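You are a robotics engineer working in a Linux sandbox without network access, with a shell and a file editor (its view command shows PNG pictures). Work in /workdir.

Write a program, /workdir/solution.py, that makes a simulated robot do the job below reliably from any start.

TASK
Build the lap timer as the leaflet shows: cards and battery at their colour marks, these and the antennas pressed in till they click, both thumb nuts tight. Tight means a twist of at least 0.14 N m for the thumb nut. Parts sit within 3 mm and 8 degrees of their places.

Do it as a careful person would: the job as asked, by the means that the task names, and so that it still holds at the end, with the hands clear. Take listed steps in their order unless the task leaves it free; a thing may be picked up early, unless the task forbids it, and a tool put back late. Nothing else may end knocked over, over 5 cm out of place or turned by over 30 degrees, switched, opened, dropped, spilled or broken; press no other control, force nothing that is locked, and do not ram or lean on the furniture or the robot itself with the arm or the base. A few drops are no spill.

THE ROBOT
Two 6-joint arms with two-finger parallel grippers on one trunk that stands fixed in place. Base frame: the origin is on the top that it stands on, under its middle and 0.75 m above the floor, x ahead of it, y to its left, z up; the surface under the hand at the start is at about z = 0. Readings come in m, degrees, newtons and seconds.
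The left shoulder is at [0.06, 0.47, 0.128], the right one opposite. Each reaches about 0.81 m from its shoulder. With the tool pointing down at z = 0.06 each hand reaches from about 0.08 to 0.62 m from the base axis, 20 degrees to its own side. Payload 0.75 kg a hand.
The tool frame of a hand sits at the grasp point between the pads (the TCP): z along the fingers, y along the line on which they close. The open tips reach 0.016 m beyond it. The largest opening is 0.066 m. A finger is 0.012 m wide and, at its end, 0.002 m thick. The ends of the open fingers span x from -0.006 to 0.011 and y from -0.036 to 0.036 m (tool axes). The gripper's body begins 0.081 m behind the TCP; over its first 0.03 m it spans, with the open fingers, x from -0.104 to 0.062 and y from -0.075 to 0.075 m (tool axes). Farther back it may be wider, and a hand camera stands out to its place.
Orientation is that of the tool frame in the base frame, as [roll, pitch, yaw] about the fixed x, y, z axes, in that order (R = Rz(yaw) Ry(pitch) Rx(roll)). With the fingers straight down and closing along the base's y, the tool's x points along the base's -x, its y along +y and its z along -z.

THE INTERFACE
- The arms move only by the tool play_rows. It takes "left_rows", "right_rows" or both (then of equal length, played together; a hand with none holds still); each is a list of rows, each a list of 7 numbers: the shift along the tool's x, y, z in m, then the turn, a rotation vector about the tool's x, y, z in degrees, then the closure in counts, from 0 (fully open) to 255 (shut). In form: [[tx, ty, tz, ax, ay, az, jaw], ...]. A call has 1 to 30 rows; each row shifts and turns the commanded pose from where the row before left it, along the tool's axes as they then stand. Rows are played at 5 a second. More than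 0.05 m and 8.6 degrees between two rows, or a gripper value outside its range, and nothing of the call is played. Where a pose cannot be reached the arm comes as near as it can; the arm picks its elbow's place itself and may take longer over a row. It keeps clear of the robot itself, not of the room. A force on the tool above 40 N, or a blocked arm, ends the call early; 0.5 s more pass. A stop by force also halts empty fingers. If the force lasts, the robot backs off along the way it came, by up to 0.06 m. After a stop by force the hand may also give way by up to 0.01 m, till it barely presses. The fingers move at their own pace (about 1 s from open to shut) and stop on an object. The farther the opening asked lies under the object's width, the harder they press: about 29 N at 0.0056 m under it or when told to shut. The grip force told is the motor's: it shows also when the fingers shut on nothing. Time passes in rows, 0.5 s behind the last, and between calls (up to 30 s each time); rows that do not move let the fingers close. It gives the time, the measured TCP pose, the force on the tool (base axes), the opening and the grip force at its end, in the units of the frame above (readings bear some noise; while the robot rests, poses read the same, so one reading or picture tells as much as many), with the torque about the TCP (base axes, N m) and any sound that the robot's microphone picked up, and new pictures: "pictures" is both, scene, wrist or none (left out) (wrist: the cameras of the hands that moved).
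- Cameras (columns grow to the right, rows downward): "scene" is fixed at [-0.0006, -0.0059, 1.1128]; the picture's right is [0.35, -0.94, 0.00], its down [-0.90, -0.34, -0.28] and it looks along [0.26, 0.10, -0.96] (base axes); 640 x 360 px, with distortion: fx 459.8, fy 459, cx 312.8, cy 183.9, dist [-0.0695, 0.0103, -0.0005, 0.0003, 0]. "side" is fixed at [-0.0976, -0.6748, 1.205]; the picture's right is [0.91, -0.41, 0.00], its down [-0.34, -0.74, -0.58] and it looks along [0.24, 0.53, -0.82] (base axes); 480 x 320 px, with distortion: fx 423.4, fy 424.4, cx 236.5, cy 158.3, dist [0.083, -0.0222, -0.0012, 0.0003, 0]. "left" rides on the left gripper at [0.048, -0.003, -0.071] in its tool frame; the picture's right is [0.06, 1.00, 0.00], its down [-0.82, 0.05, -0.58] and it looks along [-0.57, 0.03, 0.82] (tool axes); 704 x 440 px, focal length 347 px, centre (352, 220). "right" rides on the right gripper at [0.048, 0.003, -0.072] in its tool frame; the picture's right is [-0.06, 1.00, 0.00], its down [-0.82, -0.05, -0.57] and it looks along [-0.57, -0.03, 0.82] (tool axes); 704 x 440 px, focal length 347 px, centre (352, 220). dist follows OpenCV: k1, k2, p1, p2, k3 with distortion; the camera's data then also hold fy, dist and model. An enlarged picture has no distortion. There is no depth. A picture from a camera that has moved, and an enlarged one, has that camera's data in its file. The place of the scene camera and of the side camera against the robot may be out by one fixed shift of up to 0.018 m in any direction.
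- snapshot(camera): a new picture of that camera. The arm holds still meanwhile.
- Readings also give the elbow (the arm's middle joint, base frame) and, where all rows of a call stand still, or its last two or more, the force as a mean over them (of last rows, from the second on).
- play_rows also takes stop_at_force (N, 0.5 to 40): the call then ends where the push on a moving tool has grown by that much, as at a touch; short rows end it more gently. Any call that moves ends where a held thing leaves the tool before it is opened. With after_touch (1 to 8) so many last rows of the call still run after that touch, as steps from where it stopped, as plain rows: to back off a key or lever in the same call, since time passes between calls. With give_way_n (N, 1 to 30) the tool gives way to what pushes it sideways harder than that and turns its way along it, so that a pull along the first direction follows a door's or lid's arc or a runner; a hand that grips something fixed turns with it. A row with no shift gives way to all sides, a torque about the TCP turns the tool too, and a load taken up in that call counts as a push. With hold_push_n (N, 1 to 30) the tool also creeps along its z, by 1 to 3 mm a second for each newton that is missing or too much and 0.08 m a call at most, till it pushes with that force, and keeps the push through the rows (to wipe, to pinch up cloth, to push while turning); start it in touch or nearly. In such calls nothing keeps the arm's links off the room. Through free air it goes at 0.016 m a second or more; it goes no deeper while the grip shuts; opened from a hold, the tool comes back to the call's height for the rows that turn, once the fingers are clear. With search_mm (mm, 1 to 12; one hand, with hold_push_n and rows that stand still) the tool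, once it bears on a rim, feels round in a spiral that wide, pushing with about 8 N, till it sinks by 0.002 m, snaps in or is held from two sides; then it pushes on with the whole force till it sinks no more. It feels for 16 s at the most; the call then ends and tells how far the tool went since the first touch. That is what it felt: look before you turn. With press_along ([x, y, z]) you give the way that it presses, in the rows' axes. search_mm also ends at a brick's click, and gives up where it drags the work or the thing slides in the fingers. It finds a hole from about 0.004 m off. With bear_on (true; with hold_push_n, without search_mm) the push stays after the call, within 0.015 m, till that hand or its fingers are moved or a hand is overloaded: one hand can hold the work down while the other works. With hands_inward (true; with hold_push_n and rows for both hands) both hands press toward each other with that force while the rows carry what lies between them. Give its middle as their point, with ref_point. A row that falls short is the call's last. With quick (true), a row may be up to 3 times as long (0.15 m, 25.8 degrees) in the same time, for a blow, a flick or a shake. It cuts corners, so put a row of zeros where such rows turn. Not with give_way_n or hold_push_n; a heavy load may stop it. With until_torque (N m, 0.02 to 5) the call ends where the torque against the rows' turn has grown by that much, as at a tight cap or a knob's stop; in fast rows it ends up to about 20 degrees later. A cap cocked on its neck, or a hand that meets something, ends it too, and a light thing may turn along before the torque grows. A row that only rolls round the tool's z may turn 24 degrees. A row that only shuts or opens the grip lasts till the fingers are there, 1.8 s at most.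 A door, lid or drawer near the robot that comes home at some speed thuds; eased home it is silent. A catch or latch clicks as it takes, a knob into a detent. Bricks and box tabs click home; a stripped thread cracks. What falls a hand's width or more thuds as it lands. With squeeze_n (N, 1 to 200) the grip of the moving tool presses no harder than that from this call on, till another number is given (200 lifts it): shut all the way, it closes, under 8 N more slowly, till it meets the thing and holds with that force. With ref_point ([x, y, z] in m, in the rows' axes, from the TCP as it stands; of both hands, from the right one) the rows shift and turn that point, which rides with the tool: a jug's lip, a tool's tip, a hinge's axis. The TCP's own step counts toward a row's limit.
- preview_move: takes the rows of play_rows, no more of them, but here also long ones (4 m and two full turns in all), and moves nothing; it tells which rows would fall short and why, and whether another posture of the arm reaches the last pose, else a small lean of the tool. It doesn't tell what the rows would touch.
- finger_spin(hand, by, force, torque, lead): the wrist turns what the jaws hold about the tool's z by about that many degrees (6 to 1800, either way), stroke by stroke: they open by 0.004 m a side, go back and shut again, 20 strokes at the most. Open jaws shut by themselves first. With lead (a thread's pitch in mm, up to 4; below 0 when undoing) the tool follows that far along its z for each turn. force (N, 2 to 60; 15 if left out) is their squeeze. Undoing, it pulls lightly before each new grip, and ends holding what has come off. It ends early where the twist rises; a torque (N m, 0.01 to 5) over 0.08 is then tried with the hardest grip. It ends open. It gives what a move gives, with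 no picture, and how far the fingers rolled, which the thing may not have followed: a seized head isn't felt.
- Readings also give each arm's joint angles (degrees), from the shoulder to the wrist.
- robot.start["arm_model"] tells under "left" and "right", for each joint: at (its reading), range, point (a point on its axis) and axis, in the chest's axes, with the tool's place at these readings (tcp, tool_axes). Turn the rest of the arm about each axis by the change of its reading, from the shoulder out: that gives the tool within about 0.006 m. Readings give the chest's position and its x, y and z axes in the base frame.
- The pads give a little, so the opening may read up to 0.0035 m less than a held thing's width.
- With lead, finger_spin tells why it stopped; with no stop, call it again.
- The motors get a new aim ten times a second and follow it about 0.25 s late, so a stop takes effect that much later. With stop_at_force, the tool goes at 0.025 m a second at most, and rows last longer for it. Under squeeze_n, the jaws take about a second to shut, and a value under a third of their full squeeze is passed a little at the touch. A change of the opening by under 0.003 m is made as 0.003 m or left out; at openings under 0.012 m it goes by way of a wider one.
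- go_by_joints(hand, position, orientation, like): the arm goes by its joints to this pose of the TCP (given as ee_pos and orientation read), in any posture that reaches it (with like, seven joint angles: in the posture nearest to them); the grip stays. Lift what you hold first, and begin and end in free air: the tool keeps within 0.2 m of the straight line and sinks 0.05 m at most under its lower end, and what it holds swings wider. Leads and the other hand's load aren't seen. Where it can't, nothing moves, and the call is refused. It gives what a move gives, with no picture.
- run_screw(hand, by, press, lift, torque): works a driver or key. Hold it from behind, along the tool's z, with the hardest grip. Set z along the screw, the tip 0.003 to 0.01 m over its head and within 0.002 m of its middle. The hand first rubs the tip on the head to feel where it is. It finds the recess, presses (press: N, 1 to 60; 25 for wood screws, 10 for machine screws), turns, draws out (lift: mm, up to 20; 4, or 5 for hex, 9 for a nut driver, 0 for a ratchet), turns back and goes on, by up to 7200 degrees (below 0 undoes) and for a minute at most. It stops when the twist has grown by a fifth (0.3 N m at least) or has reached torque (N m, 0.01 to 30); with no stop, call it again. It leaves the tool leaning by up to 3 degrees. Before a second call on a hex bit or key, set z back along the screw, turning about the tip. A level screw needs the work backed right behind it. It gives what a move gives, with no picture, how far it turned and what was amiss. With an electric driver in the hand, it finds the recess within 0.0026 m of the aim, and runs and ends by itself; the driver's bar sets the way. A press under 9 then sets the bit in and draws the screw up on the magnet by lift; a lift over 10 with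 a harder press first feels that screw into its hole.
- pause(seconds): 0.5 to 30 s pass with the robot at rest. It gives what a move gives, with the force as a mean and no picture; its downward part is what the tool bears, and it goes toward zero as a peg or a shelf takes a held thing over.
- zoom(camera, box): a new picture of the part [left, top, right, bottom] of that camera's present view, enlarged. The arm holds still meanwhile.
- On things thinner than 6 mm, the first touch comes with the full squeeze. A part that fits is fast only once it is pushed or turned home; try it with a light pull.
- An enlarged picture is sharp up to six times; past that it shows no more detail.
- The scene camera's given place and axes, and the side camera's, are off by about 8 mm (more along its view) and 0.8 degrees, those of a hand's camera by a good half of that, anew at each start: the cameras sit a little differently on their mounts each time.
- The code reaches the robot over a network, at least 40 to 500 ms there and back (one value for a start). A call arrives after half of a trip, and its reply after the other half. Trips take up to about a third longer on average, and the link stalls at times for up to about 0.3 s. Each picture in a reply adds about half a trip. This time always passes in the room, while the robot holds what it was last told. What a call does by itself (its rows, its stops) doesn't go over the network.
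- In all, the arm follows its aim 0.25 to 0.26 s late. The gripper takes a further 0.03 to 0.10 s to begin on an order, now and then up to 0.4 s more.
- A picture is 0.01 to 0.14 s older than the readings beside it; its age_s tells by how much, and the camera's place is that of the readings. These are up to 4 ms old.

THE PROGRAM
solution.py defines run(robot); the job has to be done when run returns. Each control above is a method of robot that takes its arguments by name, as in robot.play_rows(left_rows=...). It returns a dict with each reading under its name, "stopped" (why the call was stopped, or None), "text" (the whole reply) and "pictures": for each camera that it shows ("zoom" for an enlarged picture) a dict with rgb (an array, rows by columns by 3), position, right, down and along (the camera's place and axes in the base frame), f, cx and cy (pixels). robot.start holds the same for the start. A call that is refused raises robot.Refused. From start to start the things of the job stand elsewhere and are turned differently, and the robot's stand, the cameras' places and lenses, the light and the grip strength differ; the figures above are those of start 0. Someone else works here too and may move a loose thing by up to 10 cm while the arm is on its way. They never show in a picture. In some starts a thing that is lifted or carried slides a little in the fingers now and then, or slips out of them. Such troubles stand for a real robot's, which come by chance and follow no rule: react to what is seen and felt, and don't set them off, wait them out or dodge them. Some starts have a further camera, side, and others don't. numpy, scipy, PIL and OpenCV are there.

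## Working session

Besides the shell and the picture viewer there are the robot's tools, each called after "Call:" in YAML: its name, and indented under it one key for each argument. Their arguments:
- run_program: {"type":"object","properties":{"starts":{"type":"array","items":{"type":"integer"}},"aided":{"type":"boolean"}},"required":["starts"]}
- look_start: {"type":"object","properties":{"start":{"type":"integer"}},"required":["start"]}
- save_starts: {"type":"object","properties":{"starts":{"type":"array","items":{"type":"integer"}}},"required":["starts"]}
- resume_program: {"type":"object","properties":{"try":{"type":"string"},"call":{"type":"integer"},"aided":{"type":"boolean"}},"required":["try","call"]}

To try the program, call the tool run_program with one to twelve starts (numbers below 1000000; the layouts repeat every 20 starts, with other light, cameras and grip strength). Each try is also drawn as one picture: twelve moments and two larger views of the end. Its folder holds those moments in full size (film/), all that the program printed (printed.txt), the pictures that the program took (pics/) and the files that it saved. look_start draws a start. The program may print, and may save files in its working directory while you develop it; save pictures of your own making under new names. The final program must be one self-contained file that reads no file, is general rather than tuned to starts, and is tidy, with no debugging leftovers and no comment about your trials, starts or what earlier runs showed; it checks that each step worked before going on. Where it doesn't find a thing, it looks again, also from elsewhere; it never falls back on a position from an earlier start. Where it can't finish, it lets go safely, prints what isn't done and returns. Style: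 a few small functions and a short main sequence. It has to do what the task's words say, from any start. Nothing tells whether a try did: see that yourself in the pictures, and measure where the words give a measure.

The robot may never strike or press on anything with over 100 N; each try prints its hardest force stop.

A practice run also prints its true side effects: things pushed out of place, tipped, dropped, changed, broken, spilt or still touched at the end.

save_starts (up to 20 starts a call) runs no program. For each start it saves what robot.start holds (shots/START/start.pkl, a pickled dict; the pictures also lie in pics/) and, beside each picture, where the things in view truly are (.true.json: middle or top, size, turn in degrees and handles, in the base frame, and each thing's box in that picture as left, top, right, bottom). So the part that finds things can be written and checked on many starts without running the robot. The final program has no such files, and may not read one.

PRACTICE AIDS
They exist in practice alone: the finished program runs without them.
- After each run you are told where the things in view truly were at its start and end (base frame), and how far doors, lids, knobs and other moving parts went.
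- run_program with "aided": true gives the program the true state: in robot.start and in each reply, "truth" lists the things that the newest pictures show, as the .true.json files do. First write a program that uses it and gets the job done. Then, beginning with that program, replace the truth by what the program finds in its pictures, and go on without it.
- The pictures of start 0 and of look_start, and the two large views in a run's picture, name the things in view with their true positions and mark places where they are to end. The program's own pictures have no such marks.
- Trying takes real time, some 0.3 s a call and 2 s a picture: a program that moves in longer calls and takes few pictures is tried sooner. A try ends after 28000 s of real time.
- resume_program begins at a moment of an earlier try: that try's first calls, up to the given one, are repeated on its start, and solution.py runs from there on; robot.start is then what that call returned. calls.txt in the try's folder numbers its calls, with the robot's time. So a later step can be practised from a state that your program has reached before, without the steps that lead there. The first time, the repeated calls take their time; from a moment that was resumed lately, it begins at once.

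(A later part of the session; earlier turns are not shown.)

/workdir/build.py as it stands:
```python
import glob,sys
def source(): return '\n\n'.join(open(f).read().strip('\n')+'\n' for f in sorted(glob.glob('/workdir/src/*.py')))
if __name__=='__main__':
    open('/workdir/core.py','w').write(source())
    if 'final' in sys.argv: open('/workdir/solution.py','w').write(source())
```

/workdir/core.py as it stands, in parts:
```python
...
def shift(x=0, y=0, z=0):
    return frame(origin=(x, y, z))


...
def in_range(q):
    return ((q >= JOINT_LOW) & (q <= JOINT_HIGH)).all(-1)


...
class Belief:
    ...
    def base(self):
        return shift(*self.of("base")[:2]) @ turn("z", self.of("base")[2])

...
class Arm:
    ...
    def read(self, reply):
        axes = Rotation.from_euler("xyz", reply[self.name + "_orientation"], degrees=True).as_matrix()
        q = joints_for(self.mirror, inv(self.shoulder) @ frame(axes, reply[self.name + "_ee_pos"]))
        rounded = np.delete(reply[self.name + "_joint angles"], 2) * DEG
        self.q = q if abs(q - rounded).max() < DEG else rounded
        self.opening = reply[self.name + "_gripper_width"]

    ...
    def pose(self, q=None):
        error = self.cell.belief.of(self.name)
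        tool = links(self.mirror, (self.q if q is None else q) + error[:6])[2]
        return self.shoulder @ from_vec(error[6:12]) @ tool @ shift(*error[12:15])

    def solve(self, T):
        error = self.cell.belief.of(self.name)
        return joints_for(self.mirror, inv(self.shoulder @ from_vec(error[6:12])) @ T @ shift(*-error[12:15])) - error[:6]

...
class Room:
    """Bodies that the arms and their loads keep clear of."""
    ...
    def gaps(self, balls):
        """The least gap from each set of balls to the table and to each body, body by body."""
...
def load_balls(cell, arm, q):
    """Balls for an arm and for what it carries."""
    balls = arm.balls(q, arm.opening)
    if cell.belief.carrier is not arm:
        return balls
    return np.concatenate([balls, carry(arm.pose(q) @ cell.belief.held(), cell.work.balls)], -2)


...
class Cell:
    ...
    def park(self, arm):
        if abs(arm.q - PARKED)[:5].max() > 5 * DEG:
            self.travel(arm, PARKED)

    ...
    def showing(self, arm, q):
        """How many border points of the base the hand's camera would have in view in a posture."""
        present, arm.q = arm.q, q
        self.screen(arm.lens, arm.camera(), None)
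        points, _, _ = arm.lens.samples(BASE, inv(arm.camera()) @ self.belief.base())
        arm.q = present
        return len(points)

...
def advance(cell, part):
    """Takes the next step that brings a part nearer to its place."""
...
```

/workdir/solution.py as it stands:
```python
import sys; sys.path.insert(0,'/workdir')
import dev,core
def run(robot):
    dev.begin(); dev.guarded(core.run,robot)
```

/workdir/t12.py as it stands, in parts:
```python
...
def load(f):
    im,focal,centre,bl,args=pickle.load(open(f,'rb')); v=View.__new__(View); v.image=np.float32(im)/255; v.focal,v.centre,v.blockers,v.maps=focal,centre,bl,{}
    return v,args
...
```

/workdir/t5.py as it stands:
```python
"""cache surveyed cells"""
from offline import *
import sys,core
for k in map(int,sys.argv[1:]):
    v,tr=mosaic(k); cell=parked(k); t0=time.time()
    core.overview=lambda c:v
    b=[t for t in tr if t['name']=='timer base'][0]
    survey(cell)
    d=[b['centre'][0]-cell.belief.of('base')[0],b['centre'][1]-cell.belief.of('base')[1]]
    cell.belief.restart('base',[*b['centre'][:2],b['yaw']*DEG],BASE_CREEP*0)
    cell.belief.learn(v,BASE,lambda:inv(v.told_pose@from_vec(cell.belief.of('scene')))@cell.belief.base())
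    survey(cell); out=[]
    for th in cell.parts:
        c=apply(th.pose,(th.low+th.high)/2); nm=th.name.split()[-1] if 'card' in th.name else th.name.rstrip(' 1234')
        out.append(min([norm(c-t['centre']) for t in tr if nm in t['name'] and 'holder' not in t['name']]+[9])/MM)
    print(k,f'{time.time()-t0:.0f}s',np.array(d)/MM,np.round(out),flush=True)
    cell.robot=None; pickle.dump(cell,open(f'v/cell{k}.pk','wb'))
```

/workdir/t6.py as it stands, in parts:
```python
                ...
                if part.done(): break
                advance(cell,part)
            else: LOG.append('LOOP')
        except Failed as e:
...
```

```bash
cd /workdir && cat src/9_actions.py
```

```text
# ---------------------------------------------------------------- actions

SEARCH = np.array([(0, 0), (0, 0), (0, 1), (0, -1), (1, 0), (-1, 0), (1, 1), (-1, -1), (1, -1), (-1, 1)]) * 1.8 * MM
SIDESTEPS = np.array([shift(r * np.cos(a), r * np.sin(a), z) for r in (0.035, 0.06, 0.09) for z in (0, 0.04)
                      for a in np.arange(12) * np.pi / 6])
NUT_OPENING, NUT_GRIP_HEIGHT = 30 * MM, 18.5 * MM
SNUG, TIGHT, HARDEST_TWIST = 0.08, 0.145, 0.25


def way_out(T):
    """Up and back from a tool pose, in the plane of the pads."""
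    way = UP - T[:3, 2]
    return unit(way - T[:3, 1] * (way @ T[:3, 1]))


def holds(arm, grip):
    return -4 * MM < arm.opening - grip.width < 1.5 * MM


def close_in(cell, arm, grip, way):
    """Brings the open hand round the part in work, looking as it goes, and shuts it."""
    def backed(distance):
        return arm.backed(arm.solve(cell.belief.part() @ grip.tool), distance, way)

    arm.grip(grip.opening)
    cell.travel(arm, backed(55 * MM))
    planned = cell.belief.part()
    cell.see_work(arm, cell.look(arm))
    if norm((cell.belief.part() - planned)[:3, 3]) > 25 * MM:
        raise Failed(f"the {cell.work.name} has moved")
    approach = Approach(arm, backed(26 * MM) - backed(0))
    approach.settle(arm.pose(backed(26 * MM)), 2 * MM, 2)
    cell.see_work(arm, cell.look(arm))
    if approach.settle(cell.belief.part() @ grip.tool, 1.2 * MM, 3) > 3.5 * MM:
        grip.cost += 1
        raise Failed(f"the hand did not get round the {cell.work.name}")
    arm.grip(0)
    if not holds(arm, grip):
        arm.grip(grip.opening)
        arm.move(backed(30 * MM))
        raise Failed(f"the fingers missed the {cell.work.name}")
    cell.belief.hand_to(arm, grip)
    cell.grip = grip


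def let_go(cell, arm, way):
    arm.relax()
    arm.grip(cell.grip.opening)
    arm.move(arm.backed(arm.q, 35 * MM, way))


def grasp(cell, arm, grip, pose):
    cell.grip = grip
    cell.park(cell.other(arm))
    cell.belief.follow(pose, spread([5, 5, 0.5], [0.7, 0.7, 5]))
    close_in(cell, arm, grip, way_out(pose @ grip.tool))
    cell.work.pose = None


def take(cell, arm, grip, pose):
    grasp(cell, arm, grip, pose)
    arm.move(arm.backed(arm.q, 20 * MM))
    arm.move(arm.backed(arm.q, 35 * MM))


def hand_over(cell, giver, grip, spin):
    belief, taker, old = cell.belief, cell.other(giver), cell.grip
    cell.travel(giver, Planner(cell, cell.work).meeting(giver, belief.held(), spin @ grip.tool))
    giver.relax()
    cell.see_work(giver, cell.look(giver))
    belief.after = belief.after @ spin
    close_in(cell, taker, grip, -(belief.part() @ grip.tool)[:3, 2])
    taker.relax()
    giver.grip(old.opening)
    giver.move(giver.backed(giver.q, 60 * MM, -giver.pose()[:3, 2]))
    belief.loosen("part", spread([1.2, 0.1, 1.2], [0.2, 3, 0.2]))
    cell.park(giver)


def release(cell, arm):
    """Lets go of the part where it stands, draws back, and returns the pose in which it is then seen."""
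    cell.belief.drop()
    let_go(cell, arm, way_out(arm.pose()))
    cell.see_work(arm, cell.look(arm))
    return cell.belief.part()


def set_down(cell, arm, spot):
    cell.travel(arm, arm.backed(arm.solve(spot @ inv(cell.belief.held())), 25 * MM))
    cell.see_work(arm, cell.look(arm))
    arm.move(arm.solve(shift(z=-2 * MM) @ spot @ inv(cell.belief.held())))
    release(cell, arm)
    cell.work.pose = spot


def size_up(cell, arm, lookout):
    """Looks at the held part and the base from a posture; if little of the base shows there, first from close by."""
    base_shows = cell.showing(arm, lookout) > 40
    if not base_shows:
        q = arm.solve(SIDESTEPS @ arm.pose(lookout))
        q = q[in_range(q)]
        q = q[Room(cell, cell.work).gaps(load_balls(cell, arm, q)).min(0) > 12 * MM]
        shown = np.array([min(cell.showing(arm, p), 150) for p in q])
        if shown.max(initial=0) < 30:
            cell.grip.cost += 10
            raise Failed("there is no view of the base")
        steps = norm((arm.pose(q) - arm.pose(lookout))[:, :3, 3], axis=1)
        cell.travel(arm, q[np.argmax(shown / (0.1 + steps))])
        cell.see_base(arm, cell.look(arm))
    cell.travel(arm, lookout)
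    view = cell.look(arm)
    cell.see_work(arm, view)
    if base_shows:
        cell.see_base(arm, view)


def pressed_home(cell, approach, goal):
    """Presses ever harder till the part clicks; if it stays on the rim under a firm push, the press ends there."""
    part, foot, heights = cell.work, cell.belief.held()[:3, 3], []
    for force in range(8, 37, 4):
        approach.press(goal, foot, force)
        heights.append(cell.belief.part()[2, 3] - part.seat[2, 3])
        if "snap" in cell.heard:
            return True
        if heights[-1] < -6 * MM:
            raise Failed(f"the {part.name} sinks beside its place")
        if force >= 20 and heights[-1] > max(part.rim - 2.5 * MM, heights[0] - 1.5 * MM):
            cell.belief.touch(part.seat[2, 3] + part.rim)
            break
    return False


def lowered_on(cell, approach, goal):
    """Bears down lightly; if the part sinks past the tips of the studs, it is lowered all the way."""
    arm, part = approach.arm, cell.work
    approach.press(goal, cell.belief.held()[:3, 3], 4)
    if cell.belief.part()[2, 3] > part.seat[2, 3] + part.rim - 1.8 * MM:
        cell.belief.touch(part.seat[2, 3] + part.rim)
        return False
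    arm.move(arm.solve(shift(z=-part.rim) @ arm.pose()))
    return True


def feel_stud(cell, approach, goal):
    """Rests the nut's face on the stud's tip, to learn the height from which it has to sink."""
    part = cell.work
    approach.press(goal, cell.belief.held()[:3, 3], 4)
    if cell.belief.part()[2, 3] > part.seat[2, 3] + part.rim - 4 * MM:
        cell.belief.touch(part.seat[2, 3] + part.rim)
    return False


def insert(cell, arm, spin):
    """Lowers the held part on its place, feels for the way in, and presses it home."""
    belief, part = cell.belief, cell.work

    def tool(height, x=0, y=0):
        return belief.base() @ shift(x, y, height) @ part.seat @ spin @ inv(belief.held())

    cell.park(cell.other(arm))
    cell.heard = ""
    approach = Approach(arm, arm.backed(arm.solve(tool(part.rim)), part.hover + 2 * MM) - arm.solve(tool(part.rim)))
    probes = [(feel_stud, spin[:2, 1] * 5.5 * MM)] * part.slack
    for probe, (x, y) in probes + [(pressed_home if part.clicks else lowered_on, offset) for offset in SEARCH]:
        size_up(cell, arm, arm.backed(arm.solve(tool(part.rim + part.hover)), 15 * MM))
        approach.settle(tool(part.rim + 5 * MM, x, y), 0.7 * MM, 3)
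        approach.land(tool(part.rim - 2 * MM, x, y))
        if probe(cell, approach, tool(part.rim - 2 * MM, x, y)):
            break
        arm.relax()
        arm.move(arm.backed(arm.q, part.hover))
    else:
        cell.grip.cost += 10
        raise Failed(f"the {part.name} does not go in")
    if part.clicks:
        belief.drop()
        let_go(cell, arm, way_out(arm.pose()))
    else:
        miss = to_vec(inv(belief.base() @ part.seat @ spin) @ release(cell, arm))
        if norm(miss[:2]) > 4 * MM or miss[2] > 8 * MM:
            raise Failed(f"the {part.name} is not in its place")
    part.placed = True


def turning_post(cell, seat):
    """The cost, the arm and its rolls at the start and end of a stroke, for the arm with most room to turn a nut."""
    options, room, rolls = [(np.inf, None, 0, 0)], Room(cell, cell.work), np.arange(-160, 161, 5) * DEG
    for arm in cell.arms:
        q = np.tile(arm.solve(seat @ shift(z=30 * MM) @ DOWN), (len(rolls), 1))
        q[:, 5] = rolls * arm.mirror
        clear = np.isfinite(strain(q)) & (room.gaps(arm.balls(q, NUT_OPENING)).min(0) > 12 * MM)
        for run in np.split(np.arange(len(rolls)), np.flatnonzero(np.diff(clear)) + 1):
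            if clear[run[0]] and len(run) > 20:
                options.append((np.median(strain(q[run])) + 60 / len(run) + norm(q[0, 1]), arm, *q[run[[0, -1]], 5]))
    return min(options, key=lambda option: option[0])


def make_room(cell):
    """Slides the base by its cover to a little way from its first place, so that a hand gets room to turn the nut."""
    nut, cover, base = cell.work, cell.cover, cell.belief.base()
    others, plate = Room(cell, None, with_base=False), box_balls(*extent(BASE[:1]))
    steps = SIDESTEPS[:12] @ shift(*(cell.base_home - base)[:3, 3])
    steps = [step for step in steps if others.gaps(carry(step @ base, plate))[1:].min() > 5 * MM]
    costs = [turning_post(cell, step @ base @ nut.seat)[0] for step in steps]
    if np.isfinite(min(costs, default=np.inf)):
        cell.work, cover.pose = cover, base @ cover.seat
        arm, grip, pose = Planner(cell, cover).first_hold()
        grasp(cell, arm, grip, pose)
        cell.belief.drop()
        cell.work = nut
        arm.drag(steps[np.argmin(costs)] @ arm.pose())
        let_go(cell, arm, way_out(arm.pose()))
        survey(cell)
    if not turning_post(cell, cell.place_of(nut))[1]:
        raise Failed(f"no hand has room to turn the {nut.name}")


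def stand_over(cell, arm, roll):
    """The posture with the wrist's axis on that of the nut in work and the finger tips just above the cover."""
    x, y, _ = cell.belief.part()[:3, 3]
    return np.r_[arm.solve(shift(x, y, cell.work.seat[2, 3] + NUT_GRIP_HEIGHT) @ DOWN)[:5], roll]


def stroke(cell, arm, roll, rows, limit, off_axis=0):
    """Comes down on the nut, grips and rolls the wrist, and rises again; tells whether the twist grew to the limit."""
    arm.move(arm.backed(stand_over(cell, arm, roll), 22 * MM))
    cell.belief.loosen("part", spread([1.5, 1.5, 0.7], 0.1))
    cell.see_work(arm, cell.look(arm))
    q = stand_over(cell, arm, roll)
    if Approach(arm, arm.backed(q, 18 * MM) - q).settle(arm.pose(q) @ shift(-off_axis), 1.1 * MM, 3) > 6 * MM:
        raise Failed(f"the hand did not get round the {cell.work.name}")
    arm.relax()
    arm.grip(0)
    if not holds(arm, cell.work.grips[0]):
        raise Failed(f"the fingers missed the {cell.work.name}")
    stop = arm.play([[0, 0, 0, 0, 0, angle] for angle in rows], until_torque=limit)["stopped"]
    arm.relax()
    arm.grip(NUT_OPENING)
    arm.move(arm.backed(arm.q, 22 * MM))
    return "torque" in (stop or "")


def tighten(cell):
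    """Runs the nut down till it is snug, twists it with the middle of the pads till it is tight, and adds a margin."""
    _, arm, first, last = turning_post(cell, cell.place_of(cell.work))
    if not arm:
        return make_room(cell)
    cell.belief.follow(cell.place_of(cell.work) @ shift(z=3 * MM), spread([3, 3, 2], 0.5))
    cell.park(cell.other(arm))
    arm.grip(NUT_OPENING)
    cell.travel(arm, arm.backed(stand_over(cell, arm, first), 22 * MM))
    long, short = [20] * round(abs(last - first) / DEG / 20 - 0.4), [4] * 10
    for _ in range(11 * 18 // len(long)):
        if stroke(cell, arm, first, long, SNUG) and stroke(cell, arm, first, short, TIGHT, PAD[0]):
            for _ in range(3):
                stroke(cell, arm, first, short, HARDEST_TWIST, PAD[0])
            cell.work.slack = False
            return
    raise Failed(f"the {cell.work.name} does not get tight")
```

```bash
cd /workdir && python3 build.py && cat offline.py && (OMP_NUM_THREADS=1 python3 t5.py 0 1 2 3 4 5 6 7 8 9 > v/t5a.txt 2>&1 & OMP_NUM_THREADS=1 python3 t5.py 10 11 12 13 14 15 16 17 18 19 > v/t5b.txt 2>&1; wait; cat v/t5a.txt v/t5b.txt)
```

```text
from core import *
import pickle,json,glob,time
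np.set_printoptions(precision=2,suppress=True,linewidth=170)
class Fake:
    Refused=RuntimeError
    def __init__(s,k): s.start=pickle.load(open(f'/workdir/shots/{k}/start.pkl','rb'))
def things(k):
    th={}
    for f in glob.glob(f'/workdir/shots/{k}/pics/*.true.json'):
        for t in json.load(open(f))['things']: th[(t['name'],tuple(t['centre']))]=t
    return list(th.values())
class Tiles:
    Refused=RuntimeError
    def __init__(s,d,k):
        s.start=pickle.load(open(f'/workdir/shots/{k}/start.pkl','rb')); s.files=sorted(glob.glob(d+'/pics/*zoom*.png'))
    def zoom(s,**kw):
        f=s.files.pop(0); return dict(pictures=dict(zoom=dict(json.load(open(f[:-4]+'.json')),rgb=cv2.imread(f)[:,:,::-1].copy())))
def mosaic(k):
    d=glob.glob(f'/workdir/runs/01[56]_start{100+k}')[0]
    w,tr=pickle.load(open(d+'/mosaic.pk','rb'))
    return overview(Cell(Tiles(d,k))),list({(t['name'],tuple(np.round(t['centre'],2))):t for t in tr}.values())
def parked(k):
    cell=Cell(Fake(k))
    for a in cell.arms: a.q=PARKED
    return cell
0 32s [-8.71 14.31] [2. 1. 1. 2. 2. 1. 1. 1. 1. 1. 1. 2.]
1 36s [-10.82   4.88] [1. 1. 1. 1. 2. 1. 1. 1. 1. 2. 2. 1.]
2 36s [-17.03  16.13] [2. 1. 2. 3. 2. 3. 3. 4. 2. 3. 3. 4.]
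3 30s [-3.43 14.32] [1. 1. 1. 2. 1. 1. 1. 1. 2. 2. 2. 2.]
4 44s [8.36 5.51] [2. 3. 2. 3. 2. 2. 2. 2. 1. 2. 2. 2.]
5 32s [-10.17   6.07] [3. 3. 3. 3. 3. 4. 1. 1. 0. 1. 1. 1.]
6 33s [-9.29 -3.77] [2. 3. 3. 2. 2. 1. 1. 2. 1. 2. 1. 1.]
7 33s [26.97 -2.09] [1. 2. 1. 2. 2. 2. 2. 2. 2. 2. 2. 3.]
8 31s [-7.72  3.03] [1. 1. 1. 1. 0. 1. 3. 2. 2. 3. 3. 3.]
9 37s [  7.79 -17.67] [1. 1. 1. 1. 2. 1. 1. 2. 1. 2. 2. 1.]
10 36s [10.85  0.05] [1. 2. 2. 2. 2. 2. 1. 1. 1. 1. 2. 1.]
11 45s [-9.8   6.58] [1. 1. 1. 1. 1. 1. 2. 1. 1. 1. 1. 1.]
12 39s [ 2.65 -6.15] [3. 3. 3. 4. 2. 4. 2. 1. 2. 2. 2. 2.]
13 36s [8.32 7.52] [2. 2. 2. 2. 1. 1. 2. 2. 1. 1. 1. 2.]
14 33s [-5.56 -2.35] [3. 2. 2. 2. 2. 2. 1. 2. 1. 1. 1. 1.]
15 32s [7.16 5.43] [3. 4. 3. 3. 2. 3. 2. 2. 3. 2. 2. 3.]
16 37s [ 6.39 -1.97] [2. 1. 2. 2. 1. 2. 1. 1. 0. 1. 1. 1.]
17 32s [-8.4   3.32] [2. 3. 2. 2. 1. 3. 2. 3. 3. 3. 3. 4.]
18 40s [20.48  5.06] [3. 3. 3. 2. 4. 2. 3. 4. 3. 3. 5. 4.]
19 39s [11.66 14.56] [2. 3. 2. 2. 2. 3. 2. 3. 1. 1. 2. 3.]
```

```bash
cd /workdir && (OMP_NUM_THREADS=1 python3 t6.py 0 7 10 13 15 1 2 3 4 5 > v/t6a.txt 2>&1 & OMP_NUM_THREADS=1 python3 t6.py 16 17 18 12 6 8 9 11 14 19 > v/t6b.txt 2>&1; wait; cat v/t6a.txt v/t6b.txt)
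```

```text
0 53s 353 55 re:Lw34t0q89 ye:Lw34t0q80 bl:Lw34t0q70 or:Lw34t0q57 ba:Lw44t0Rw22t39cq77 co:Lw58t0P137>t0g16 th:Rw20t45>t45g1Tl320 th:Rw20t0P144P144>t0g3Tr320 an:Rw18t30cP96q51 an:Rw18t30cP111q71 an:Rw18t15cq65 an:Rw18t0q64
7 34s 350 55 re:Lw34t0q75 ye:Lw34t0q69 bl:Lw34t0q61 or:Lw34t15cq64 ba:Lw44t0Rw22t39q83 co:Lw58t15P140>t15g16 th:Rw20t0P108P118>t0g3Tr205 th:Rw20t0>t1g4Tr320 an:Rw18t0q68 an:Rw18t0q68 an:Rw18t0q66 an:Rw18t0q61
10 33s 343 55 re:Lw34t0q51 ye:Lw34t0q52 bl:Lw34t0q51 or:Lw34t0q50 ba:Lw44t0Rw22t39q108 co:Lw58t15P135>t15g16 th:Rw20t0>t1g4Tr320 th:Rw20t15P144P159>t14g1Tr180 an:Rw18t0q89 an:Rw18t0q100 an:Rw18t0q109 an:Rw18t0q117
13 41s 364 55 re:Lw34t0q76 ye:Lw34t0q81 bl:Lw34t0q85 or:Lw34t0q88 ba:Lw44t0Rw22t39cq74 co:Lw58t0P144>t0g16 th:Rw20t15P144P145>t15g2Tl320 th:Rw20t15>t15g2SLIDELw58t0[30. 17.]Tl195 an:Rw18t0q65 an:Rw18t0q74 an:Rw18t0q80 an:Rw18t0q84
15 34s 334 55 re:Lw34t15cq58 ye:Lw34t30q63 bl:Lw34t30q57 or:Lw9t30q63 ba:Lw44t0Rw22t39cq81 co:Lw58t30cFAIL(there is no view of the base) th:Rw20t0P120P140>t1g7Tr320 th:Rw20t0P96P96>t0g2Tr320 an:Rw18t0P186q78 an:Rw18t0P42q74 an:Rw18t0P42q67 an:Rw18t0P84q57
1 41s 366 55 re:Lw34t0P149q60 ye:Lw34t15cP215q65 bl:Lw34t30P283q73 or:Lw34t30P291q61 ba:Lw44t0Rw22t39cP146q100 co:Lw58t30cP138>t30g12 th:Rw20t15P139P138>t16g4Tl320 th:Rw20t0P93P43>t1g6Tr320 an:Rw18t15cP48q64 an:Rw18t0P90q62 an:Rw18t0P42q77 an:Rw18t0P82q89
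2 40s 356 55 re:Lw34t0P149q79 ye:Lw34t0P156q69 bl:Lw34t0P217q56 or:Lw34t15cP126q61 ba:Lw44t0Rw22t39P221q83 co:Lw58t15P125>t15g16 th:Rw20t0P96P96>t0g4Tl320 th:Rw20t0P166P185>t1g4Tr320 an:Rw18t15cP192q66 an:Rw18t0P99q57 an:Rw18t0P105q61 an:Rw18t0P74q62
3 43s 348 55 re:Lw34t0P149q101 ye:Lw34t0P156q96 bl:Lw34t0P217q89 or:Lw34t0P219q81 ba:Lw44t0Rw22t39P186q63 co:Lw58t0P131>t0g16 th:Rw20t15P48P48>t16g5Tl195 th:Rw20t0P166P183>t1g5Tr320 an:Rw18t15cP148q51 an:Rw18t15cP159q57 an:Rw18t15cP119q59 an:Rw18t15cP71q59
4 64s 379 55 re:Rw34t45cP91q109 ye:Lw9t45P308q63 bl:Rw34t30P274q77 or:Lw9t30P316q62 ba:Lw44t0Rw22t39P227q107 co:Lw58t15>t15g18Rw58t0P99>t0g16 th:Rw20t0P78P82>t1g3Tr320 th:Rw20t0P48P48>t1g4Tr320 an:Rw18t0P138q92 an:Rw18t0P153q102 an:Rw18t0P42q110 an:Rw18t0P83q116
5 39s 354 55 re:Lw34t15cP127q61 ye:Lw34t0P351q58 bl:Lw34t0P210q65 or:Lw34t0P171q70 ba:Lw44t15cRw22t70P147q83 co:Lw58t0P144>t0g16 th:Rw20t0P144P144>t1g5Tr320 th:Rw20t0P144P143>t1g4Tr230 an:Rw18t0P42q79 an:Rw18t0P153q87 an:Rw18t0P42q94 an:Rw18t0P83q98
16 33s 355 55 re:Lw34t30q69 ye:Lw34t15cq61 bl:Lw34t0q56 or:Lw34t0q68 ba:Lw44t0Rw22t39cq70 co:Lw58t15P130>t15g16 th:Rw20t0>t0g3Tr320 th:Rw20t0>t0g2Tl320 an:Rw18t0q85 an:Rw18t0q87 an:Rw18t0q88 an:Rw18t0q87
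17 57s 350 55 re:Lw34t0q95 ye:Lw34t0q88 bl:Lw34t0q80 or:Lw34t0q70 ba:Lw44t15q73 co:Lw58t0P132>t0g16 th:Rw20t15>t15g3Tl320 th:Rw20t15P141P144>t15g2Tr320 an:Rw18t30cP103q70 an:Rw18t30cP64q71 an:Rw18t30cP67q70 an:Rw18t30cP30q67
18 38s 367 55 re:Lw34t0q68 ye:Lw34t0q55 bl:Lw34t15cq60 or:Lw34t30q69 ba:Lw44t15Rw22t70q101 co:Lw58t15P117>t15g16 th:Rw20t15P138P140>t15g3Tl320 th:Rw20t0P141P144>t1g4Tr320 an:Rw18t15cq64 an:Rw18t0q62 an:Rw18t0q79 an:Rw18t0q92
12 51s 368 55 re:Rw34t45q124 ye:Lw9t30q63 bl:Rw34t30cq124 or:Lw9t30cq67 ba:Rw44t45cq127 co:Lw58t0>t0g19Rw58t0P127>t0g16 th:Rw20t0>t0g4Tr320 th:Rw20t30>t29g-0Tr320 an:Rw18t0q112 an:Rw18t0q119 an:Rw18t0q125 an:Rw18t0P62q130
6 37s 359 55 re:Lw34t30q57 ye:Lw34t30q61 bl:Lw34t15cq56 or:Lw34t0q54 ba:Lw44t0Rw22t39q91 co:Lw58t15P129>t15g16 th:Rw20t15P148P145>t15g2Tr320 th:Rw20t0>t1g10Tr320 an:Rw18t0q75 an:Rw18t0q87 an:Rw18t0q96 an:Rw18t0q103
8 36s 343 55 re:Lw34t0q76 ye:Lw9t15q55 bl:Lw34t0q78 or:Lw34t0q78 ba:Lw44t30q62 co:Lw58t0P121>t0g16 th:Rw20t0P138P144>t2g11Tr200 th:Rw20t15>t15g3Tl320 an:Rw18t0q70 an:Rw18t0q59 an:Rw18t15cq65 an:Rw18t15P66q52
9 43s 362 55 re:Lw34t15cq69 ye:Lw34t15cq55 bl:Lw34t30q65 or:Lw34t30q50 ba:Lw44t0Rw22t39cq117 co:Lw58t30cP136>t30g12 th:Rw20t0>t1g5Tr320 th:Rw20t30>t30g-0Tr320 an:Rw18t0q72 an:Rw18t0q86 an:Rw18t0q98 an:Rw18t0q107
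11 48s 339 55 re:Lw34t30q52 ye:Lw9t15q65 bl:Lw9t15q60 or:Lw9t15q53 ba:Lw44t0Rw22t39cq60 co:Lw58t30cFAIL(there is no view of the base) th:Rw20t0P141P144>t2g13Tr320 th:Rw20t15P141P143>t16g3Tr320 an:Rw18t0P160q77 an:Rw18t0P42q67 an:Rw18t15cP53q65 an:Rw18t15cP48q58
14 47s 369 55 re:Rw34t45P188q107 ye:Lw34t30cP138q45 bl:Lw34t30cP166q64 or:Lw34t15cP166q55 ba:Lw44t0Rw22t39P240q103 co:Lw58t30cP89>t30g12 th:Rw20t0P48P48>t0g-3Tr320 th:Rw20t0P96P88>t1g10Tr320 an:Rw18t0P42q136 an:Rw18t0P42q126 an:Rw18t0P42q115 an:Rw18t0P42q102
19 67s 377 55 re:Lw9t30P302q68 ye:Lw9t30P354q72 bl:Rw34t30cP159q106 or:Lw9t15cP301q52 ba:Lw44t0Rw22t39P225q102 co:Lw58t15>t15g18Rw58t0P122>t0g16 th:Rw20t15P48P48>t15g2Tr320 th:Rw20t30P72P80>t30g-0Tr320 an:Rw18t0P138q73 an:Rw18t0P143q88 an:Rw18t0P42q100 an:Rw18t0P42q110
```

```bash
cd /workdir && grep -n -A12 "TAKE cover" runs/031_start231/log.txt | head -40; cat > t14.py <<'E'
exec(open('t6.py').read().split("for k in map")[0])
def size_up2(cell,arm,lookout):
    print('lookout',cell.showing(arm,lookout),(arm.pose(lookout)[:3,3]/MM).round(), (inv(cell.belief.base())@arm.pose(lookout)).round(2))
    for r in (0.035,0.06,0.09,0.12):
      for z in (0,0.04,0.08):
        S=np.array([shift(r*np.cos(a),r*np.sin(a),z) for a in np.arange(12)*np.pi/6])
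        q=arm.solve(S@arm.pose(lookout)); ok=in_range(q)
        print(r,z,[ (cell.showing(arm,p) if Room(cell,cell.work).gaps(load_balls(cell,arm,p[None])).min()>.012 else -2) if o else -1 for p,o in zip(q,ok)])
    raise KeyboardInterrupt
for k in map(int,sys.argv[1:]):
    cell=pickle.load(open(f'v/cell{k}.pk','rb')); LOG=[]; N=[0]; cell.base_home=cell.belief.base()
    for p in cell.parts[:5]: p.placed=True
    core.size_up=size_up2; cell.work=cell.cover
    try:
        for i in range(3): advance(cell,cell.cover)
    except KeyboardInterrupt: pass
E
python3 t14.py 11 15
```

```text
111: 272 t398 TAKE cover left w58 tilt30 at 398.1 247.2 0.0
112- 278    see cover 26/287 BAD J0 8.0 3.2 1.9 -0.0 -0.9 3.8 | res 8.0 3.2 1.9 -0.0 -0.9 3.8
113- 278 FAILED the cover is not where it was
114- 278 t412 STAND_BACK 
115- 281 t416 SURVEY
116- 291    see base 525/759   -0.3 0.1 2.0 -0.1 -0.1 0.2 | res -0.5 0.1 1.6 -0.0 -0.1 0.0
117- 291   base 329.6 -46.1 6.8 | le_(522,-23) co(371,309) th(305,-182) th(405,-395) an(424,-314) an(425,-218) an(424,-267) an(425,-170) missing []
118: 291 t419 TAKE cover left w58 tilt30 at 371.1 309.2 0.0
119- 294    see cover 265/267   -1.0 -0.3 0.0 0.0 0.4 -0.1 | res -0.0 -0.0 0.0 0.0 0.1 -0.0
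120- 297    land -0.6 -0.4 -0.4
121- 298    see cover 254/267   0.2 -0.2 0.2 0.1 0.1 0.0 | res 0.0 -0.0 0.1 0.1 0.0 0.0
122- 301    land -0.5 -0.2 0.0
123- 302    shut 57.4
124- 304 t459 INSERT 
125- 309    see base 0/8 BAD J0 0.0 0.0 0.0 -0.0 0.0 0.0 | res 0.0 0.0 0.0 -0.0 0.0 0.0
126- 309 FAILED the base is not where it was
127- 309 t470 STAND_BACK 
128- 311 t473 SURVEY
129- 322    see base 520/759   -0.5 0.0 1.7 -0.0 -0.1 0.1 | res -0.4 0.1 1.4 -0.0 -0.0 0.0
130- 322   base 329.6 -46.3 6.9 | le_(521,-23) co_(171,462) th(305,-182) th(405,-395) an(424,-314) an(425,-218) an(424,-266) an(425,-170) missing []
--
142: 349 t537 TAKE cover right w58 tilt0 at 140.0 -200.0 -0.0
143- 355    see cover 279/279   -0.2 1.1 0.1 -0.1 0.3 0.3 | res -0.0 0.0 0.1 -0.0 0.1 0.0
144- 358    land -0.5 -0.0 -0.4
145- 359    see cover 284/284   0.1 -0.2 0.3 0.0 0.1 -0.0 | res -0.0 -0.0 0.1 0.1 0.0 -0.0
146- 362    land -1.1 0.1 0.1
147- 363    shut 57.4
148- 365 t558 INSERT 
149- 370    see base 134/136   0.1 -0.2 -0.1 0.0 -0.0 -0.2 | res -0.1 0.0 -0.1 0.0 -0.0 -0.0
150- 374    see cover 237/255   -0.4 0.1 0.1 0.0 0.1 -0.0 | res -0.1 0.0 0.2 -0.0 -0.0 -0.0
151- 378    land -1.4 0.5 -0.4
152- 382    land 0.9 0.2 0.0
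153- 386    land 0.4 0.1 0.1
154- 390    land -0.6 -0.2 -0.1
lookout 0 [330. -62. 117.] [[-0.87  0.    0.5  -0.  ]
 [ 0.    1.   -0.   -0.02]
 [-0.5   0.   -0.87  0.12]
 [ 0.    0.    0.    1.  ]]
0.035 0 [-1, 0, 0, 0, 0, 0, 0, 0, -1, -1, -1, -1]
0.035 0.04 [-1, 0, 0, 0, 0, 0, 0, -1, -1, -1, -1, -1]
0.035 0.08 [-1, -1, 0, 0, 0, 0, -1, -1, -1, -1, -1, -1]
0.06 0 [-1, 0, 0, 0, 0, 0, 0, -1, -1, -1, -1, -1]
0.06 0.04 [-1, 0, 0, 0, 0, 0, 0, -1, -1, -1, -1, -1]
0.06 0.08 [-1, -1, 0, 0, 0, 0, -1, -1, -1, -1, -1, -1]
0.09 0 [-1, 0, 0, 2, 11, 0, 0, -1, -1, -1, -1, -1]
0.09 0.04 [-1, 0, 0, 0, 0, 0, 0, -1, -1, -1, -1, -1]
0.09 0.08 [-1, -1, 0, 0, 0, 0, 0, -1, -1, -1, -1, -1]
0.12 0 [-1, -2, 0, 9, 8, 0, 0, -1, -1, -1, -1, -1]
0.12 0.04 [-1, 0, 0, 0, 7, 0, 0, -1, -1, -1, -1, -1]
0.12 0.08 [-1, -1, 0, 0, 0, 0, 0, -1, -1, -1, -1, -1]
lookout 0 [299. -85. 117.] [[-0.87 -0.    0.5  -0.  ]
 [-0.    1.   -0.   -0.02]
 [-0.5  -0.   -0.87  0.12]
 [ 0.    0.    0.    1.  ]]
0.035 0 [0, 0, 0, 0, 0, 0, 0, 0, -1, -1, -1, -1]
0.035 0.04 [0, 0, 0, 0, 0, 0, 0, 0, -1, -1, -1, -1]
0.035 0.08 [-1, 0, 0, 0, 0, 0, 0, -1, -1, -1, -1, -1]
0.06 0 [0, 0, 0, 0, 0, 0, 0, 0, -1, -1, -1, -1]
0.06 0.04 [-1, 0, 0, 0, 0, 0, 0, -1, -1, -1, -1, -1]
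0.06 0.08 [-1, 0, 0, 0, 0, 0, 0, -1, -1, -1, -1, -1]
0.09 0 [-1, 0, 7, 7, 0, 0, 0, -1, -1, -1, -1, -1]
0.09 0.04 [-1, 0, 0, 0, 0, 0, 0, -1, -1, -1, -1, -1]
0.09 0.08 [-1, 0, 0, 0, 0, 0, 0, -1, -1, -1, -1, -1]
0.12 0 [-1, 0, 1, 14, 14, 0, -2, -1, -1, -1, -1, -1]
0.12 0.04 [-1, 0, 0, 6, 0, 0, -2, -1, -1, -1, -1, -1]
0.12 0.08 [-1, 0, 0, 0, 0, 0, -2, -1, -1, -1, -1, -1]
```

```bash
cd /workdir && python3 - <<'E'
s=open('t6.py').read()
s=s.replace("""                advance(cell,part)
""","""                try: advance(cell,part)
                except Failed as e:
                    if 'no view' not in str(e): raise
                    LOG.append('NOVIEW'); [cell.park(a) for a in cell.arms]
""")
open('t6.py','w').write(s)
E
(OMP_NUM_THREADS=1 python3 t6.py 11 & OMP_NUM_THREADS=1 python3 t6.py 15; wait); cat solution.py
```

```text
15 52s 369 55 re:Lw34t15cq58 ye:Lw34t30q63 bl:Lw34t30q57 or:Lw9t30q63 ba:Lw44t0Rw22t39cq81 co:Lw58t30cNOVIEW>t30g13Rw58t0P148>t0g16 th:Rw20t0P120P140>t1g7Tr320 th:Rw20t0P96P96>t0g2Tr320 an:Rw18t0P186q78 an:Rw18t0P42q74 an:Rw18t0P42q67 an:Rw18t0P84q57
11 59s 381 55 re:Lw34t30q52 ye:Lw9t15q65 bl:Lw9t15q60 or:Lw9t15q53 ba:Lw44t0Rw22t39cq60 co:Lw58t30cNOVIEW>t30g18Rw58t0P129>t0g16 th:Rw20t0P141P144>t2g13Tr320 th:Rw20t15P141P143>t16g3Tr320 an:Rw18t0P160q77 an:Rw18t0P42q67 an:Rw18t15cP53q65 an:Rw18t15cP48q58
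import sys; sys.path.insert(0,'/workdir')
import dev,core
def run(robot):
    dev.begin(); dev.guarded(core.run,robot)
```

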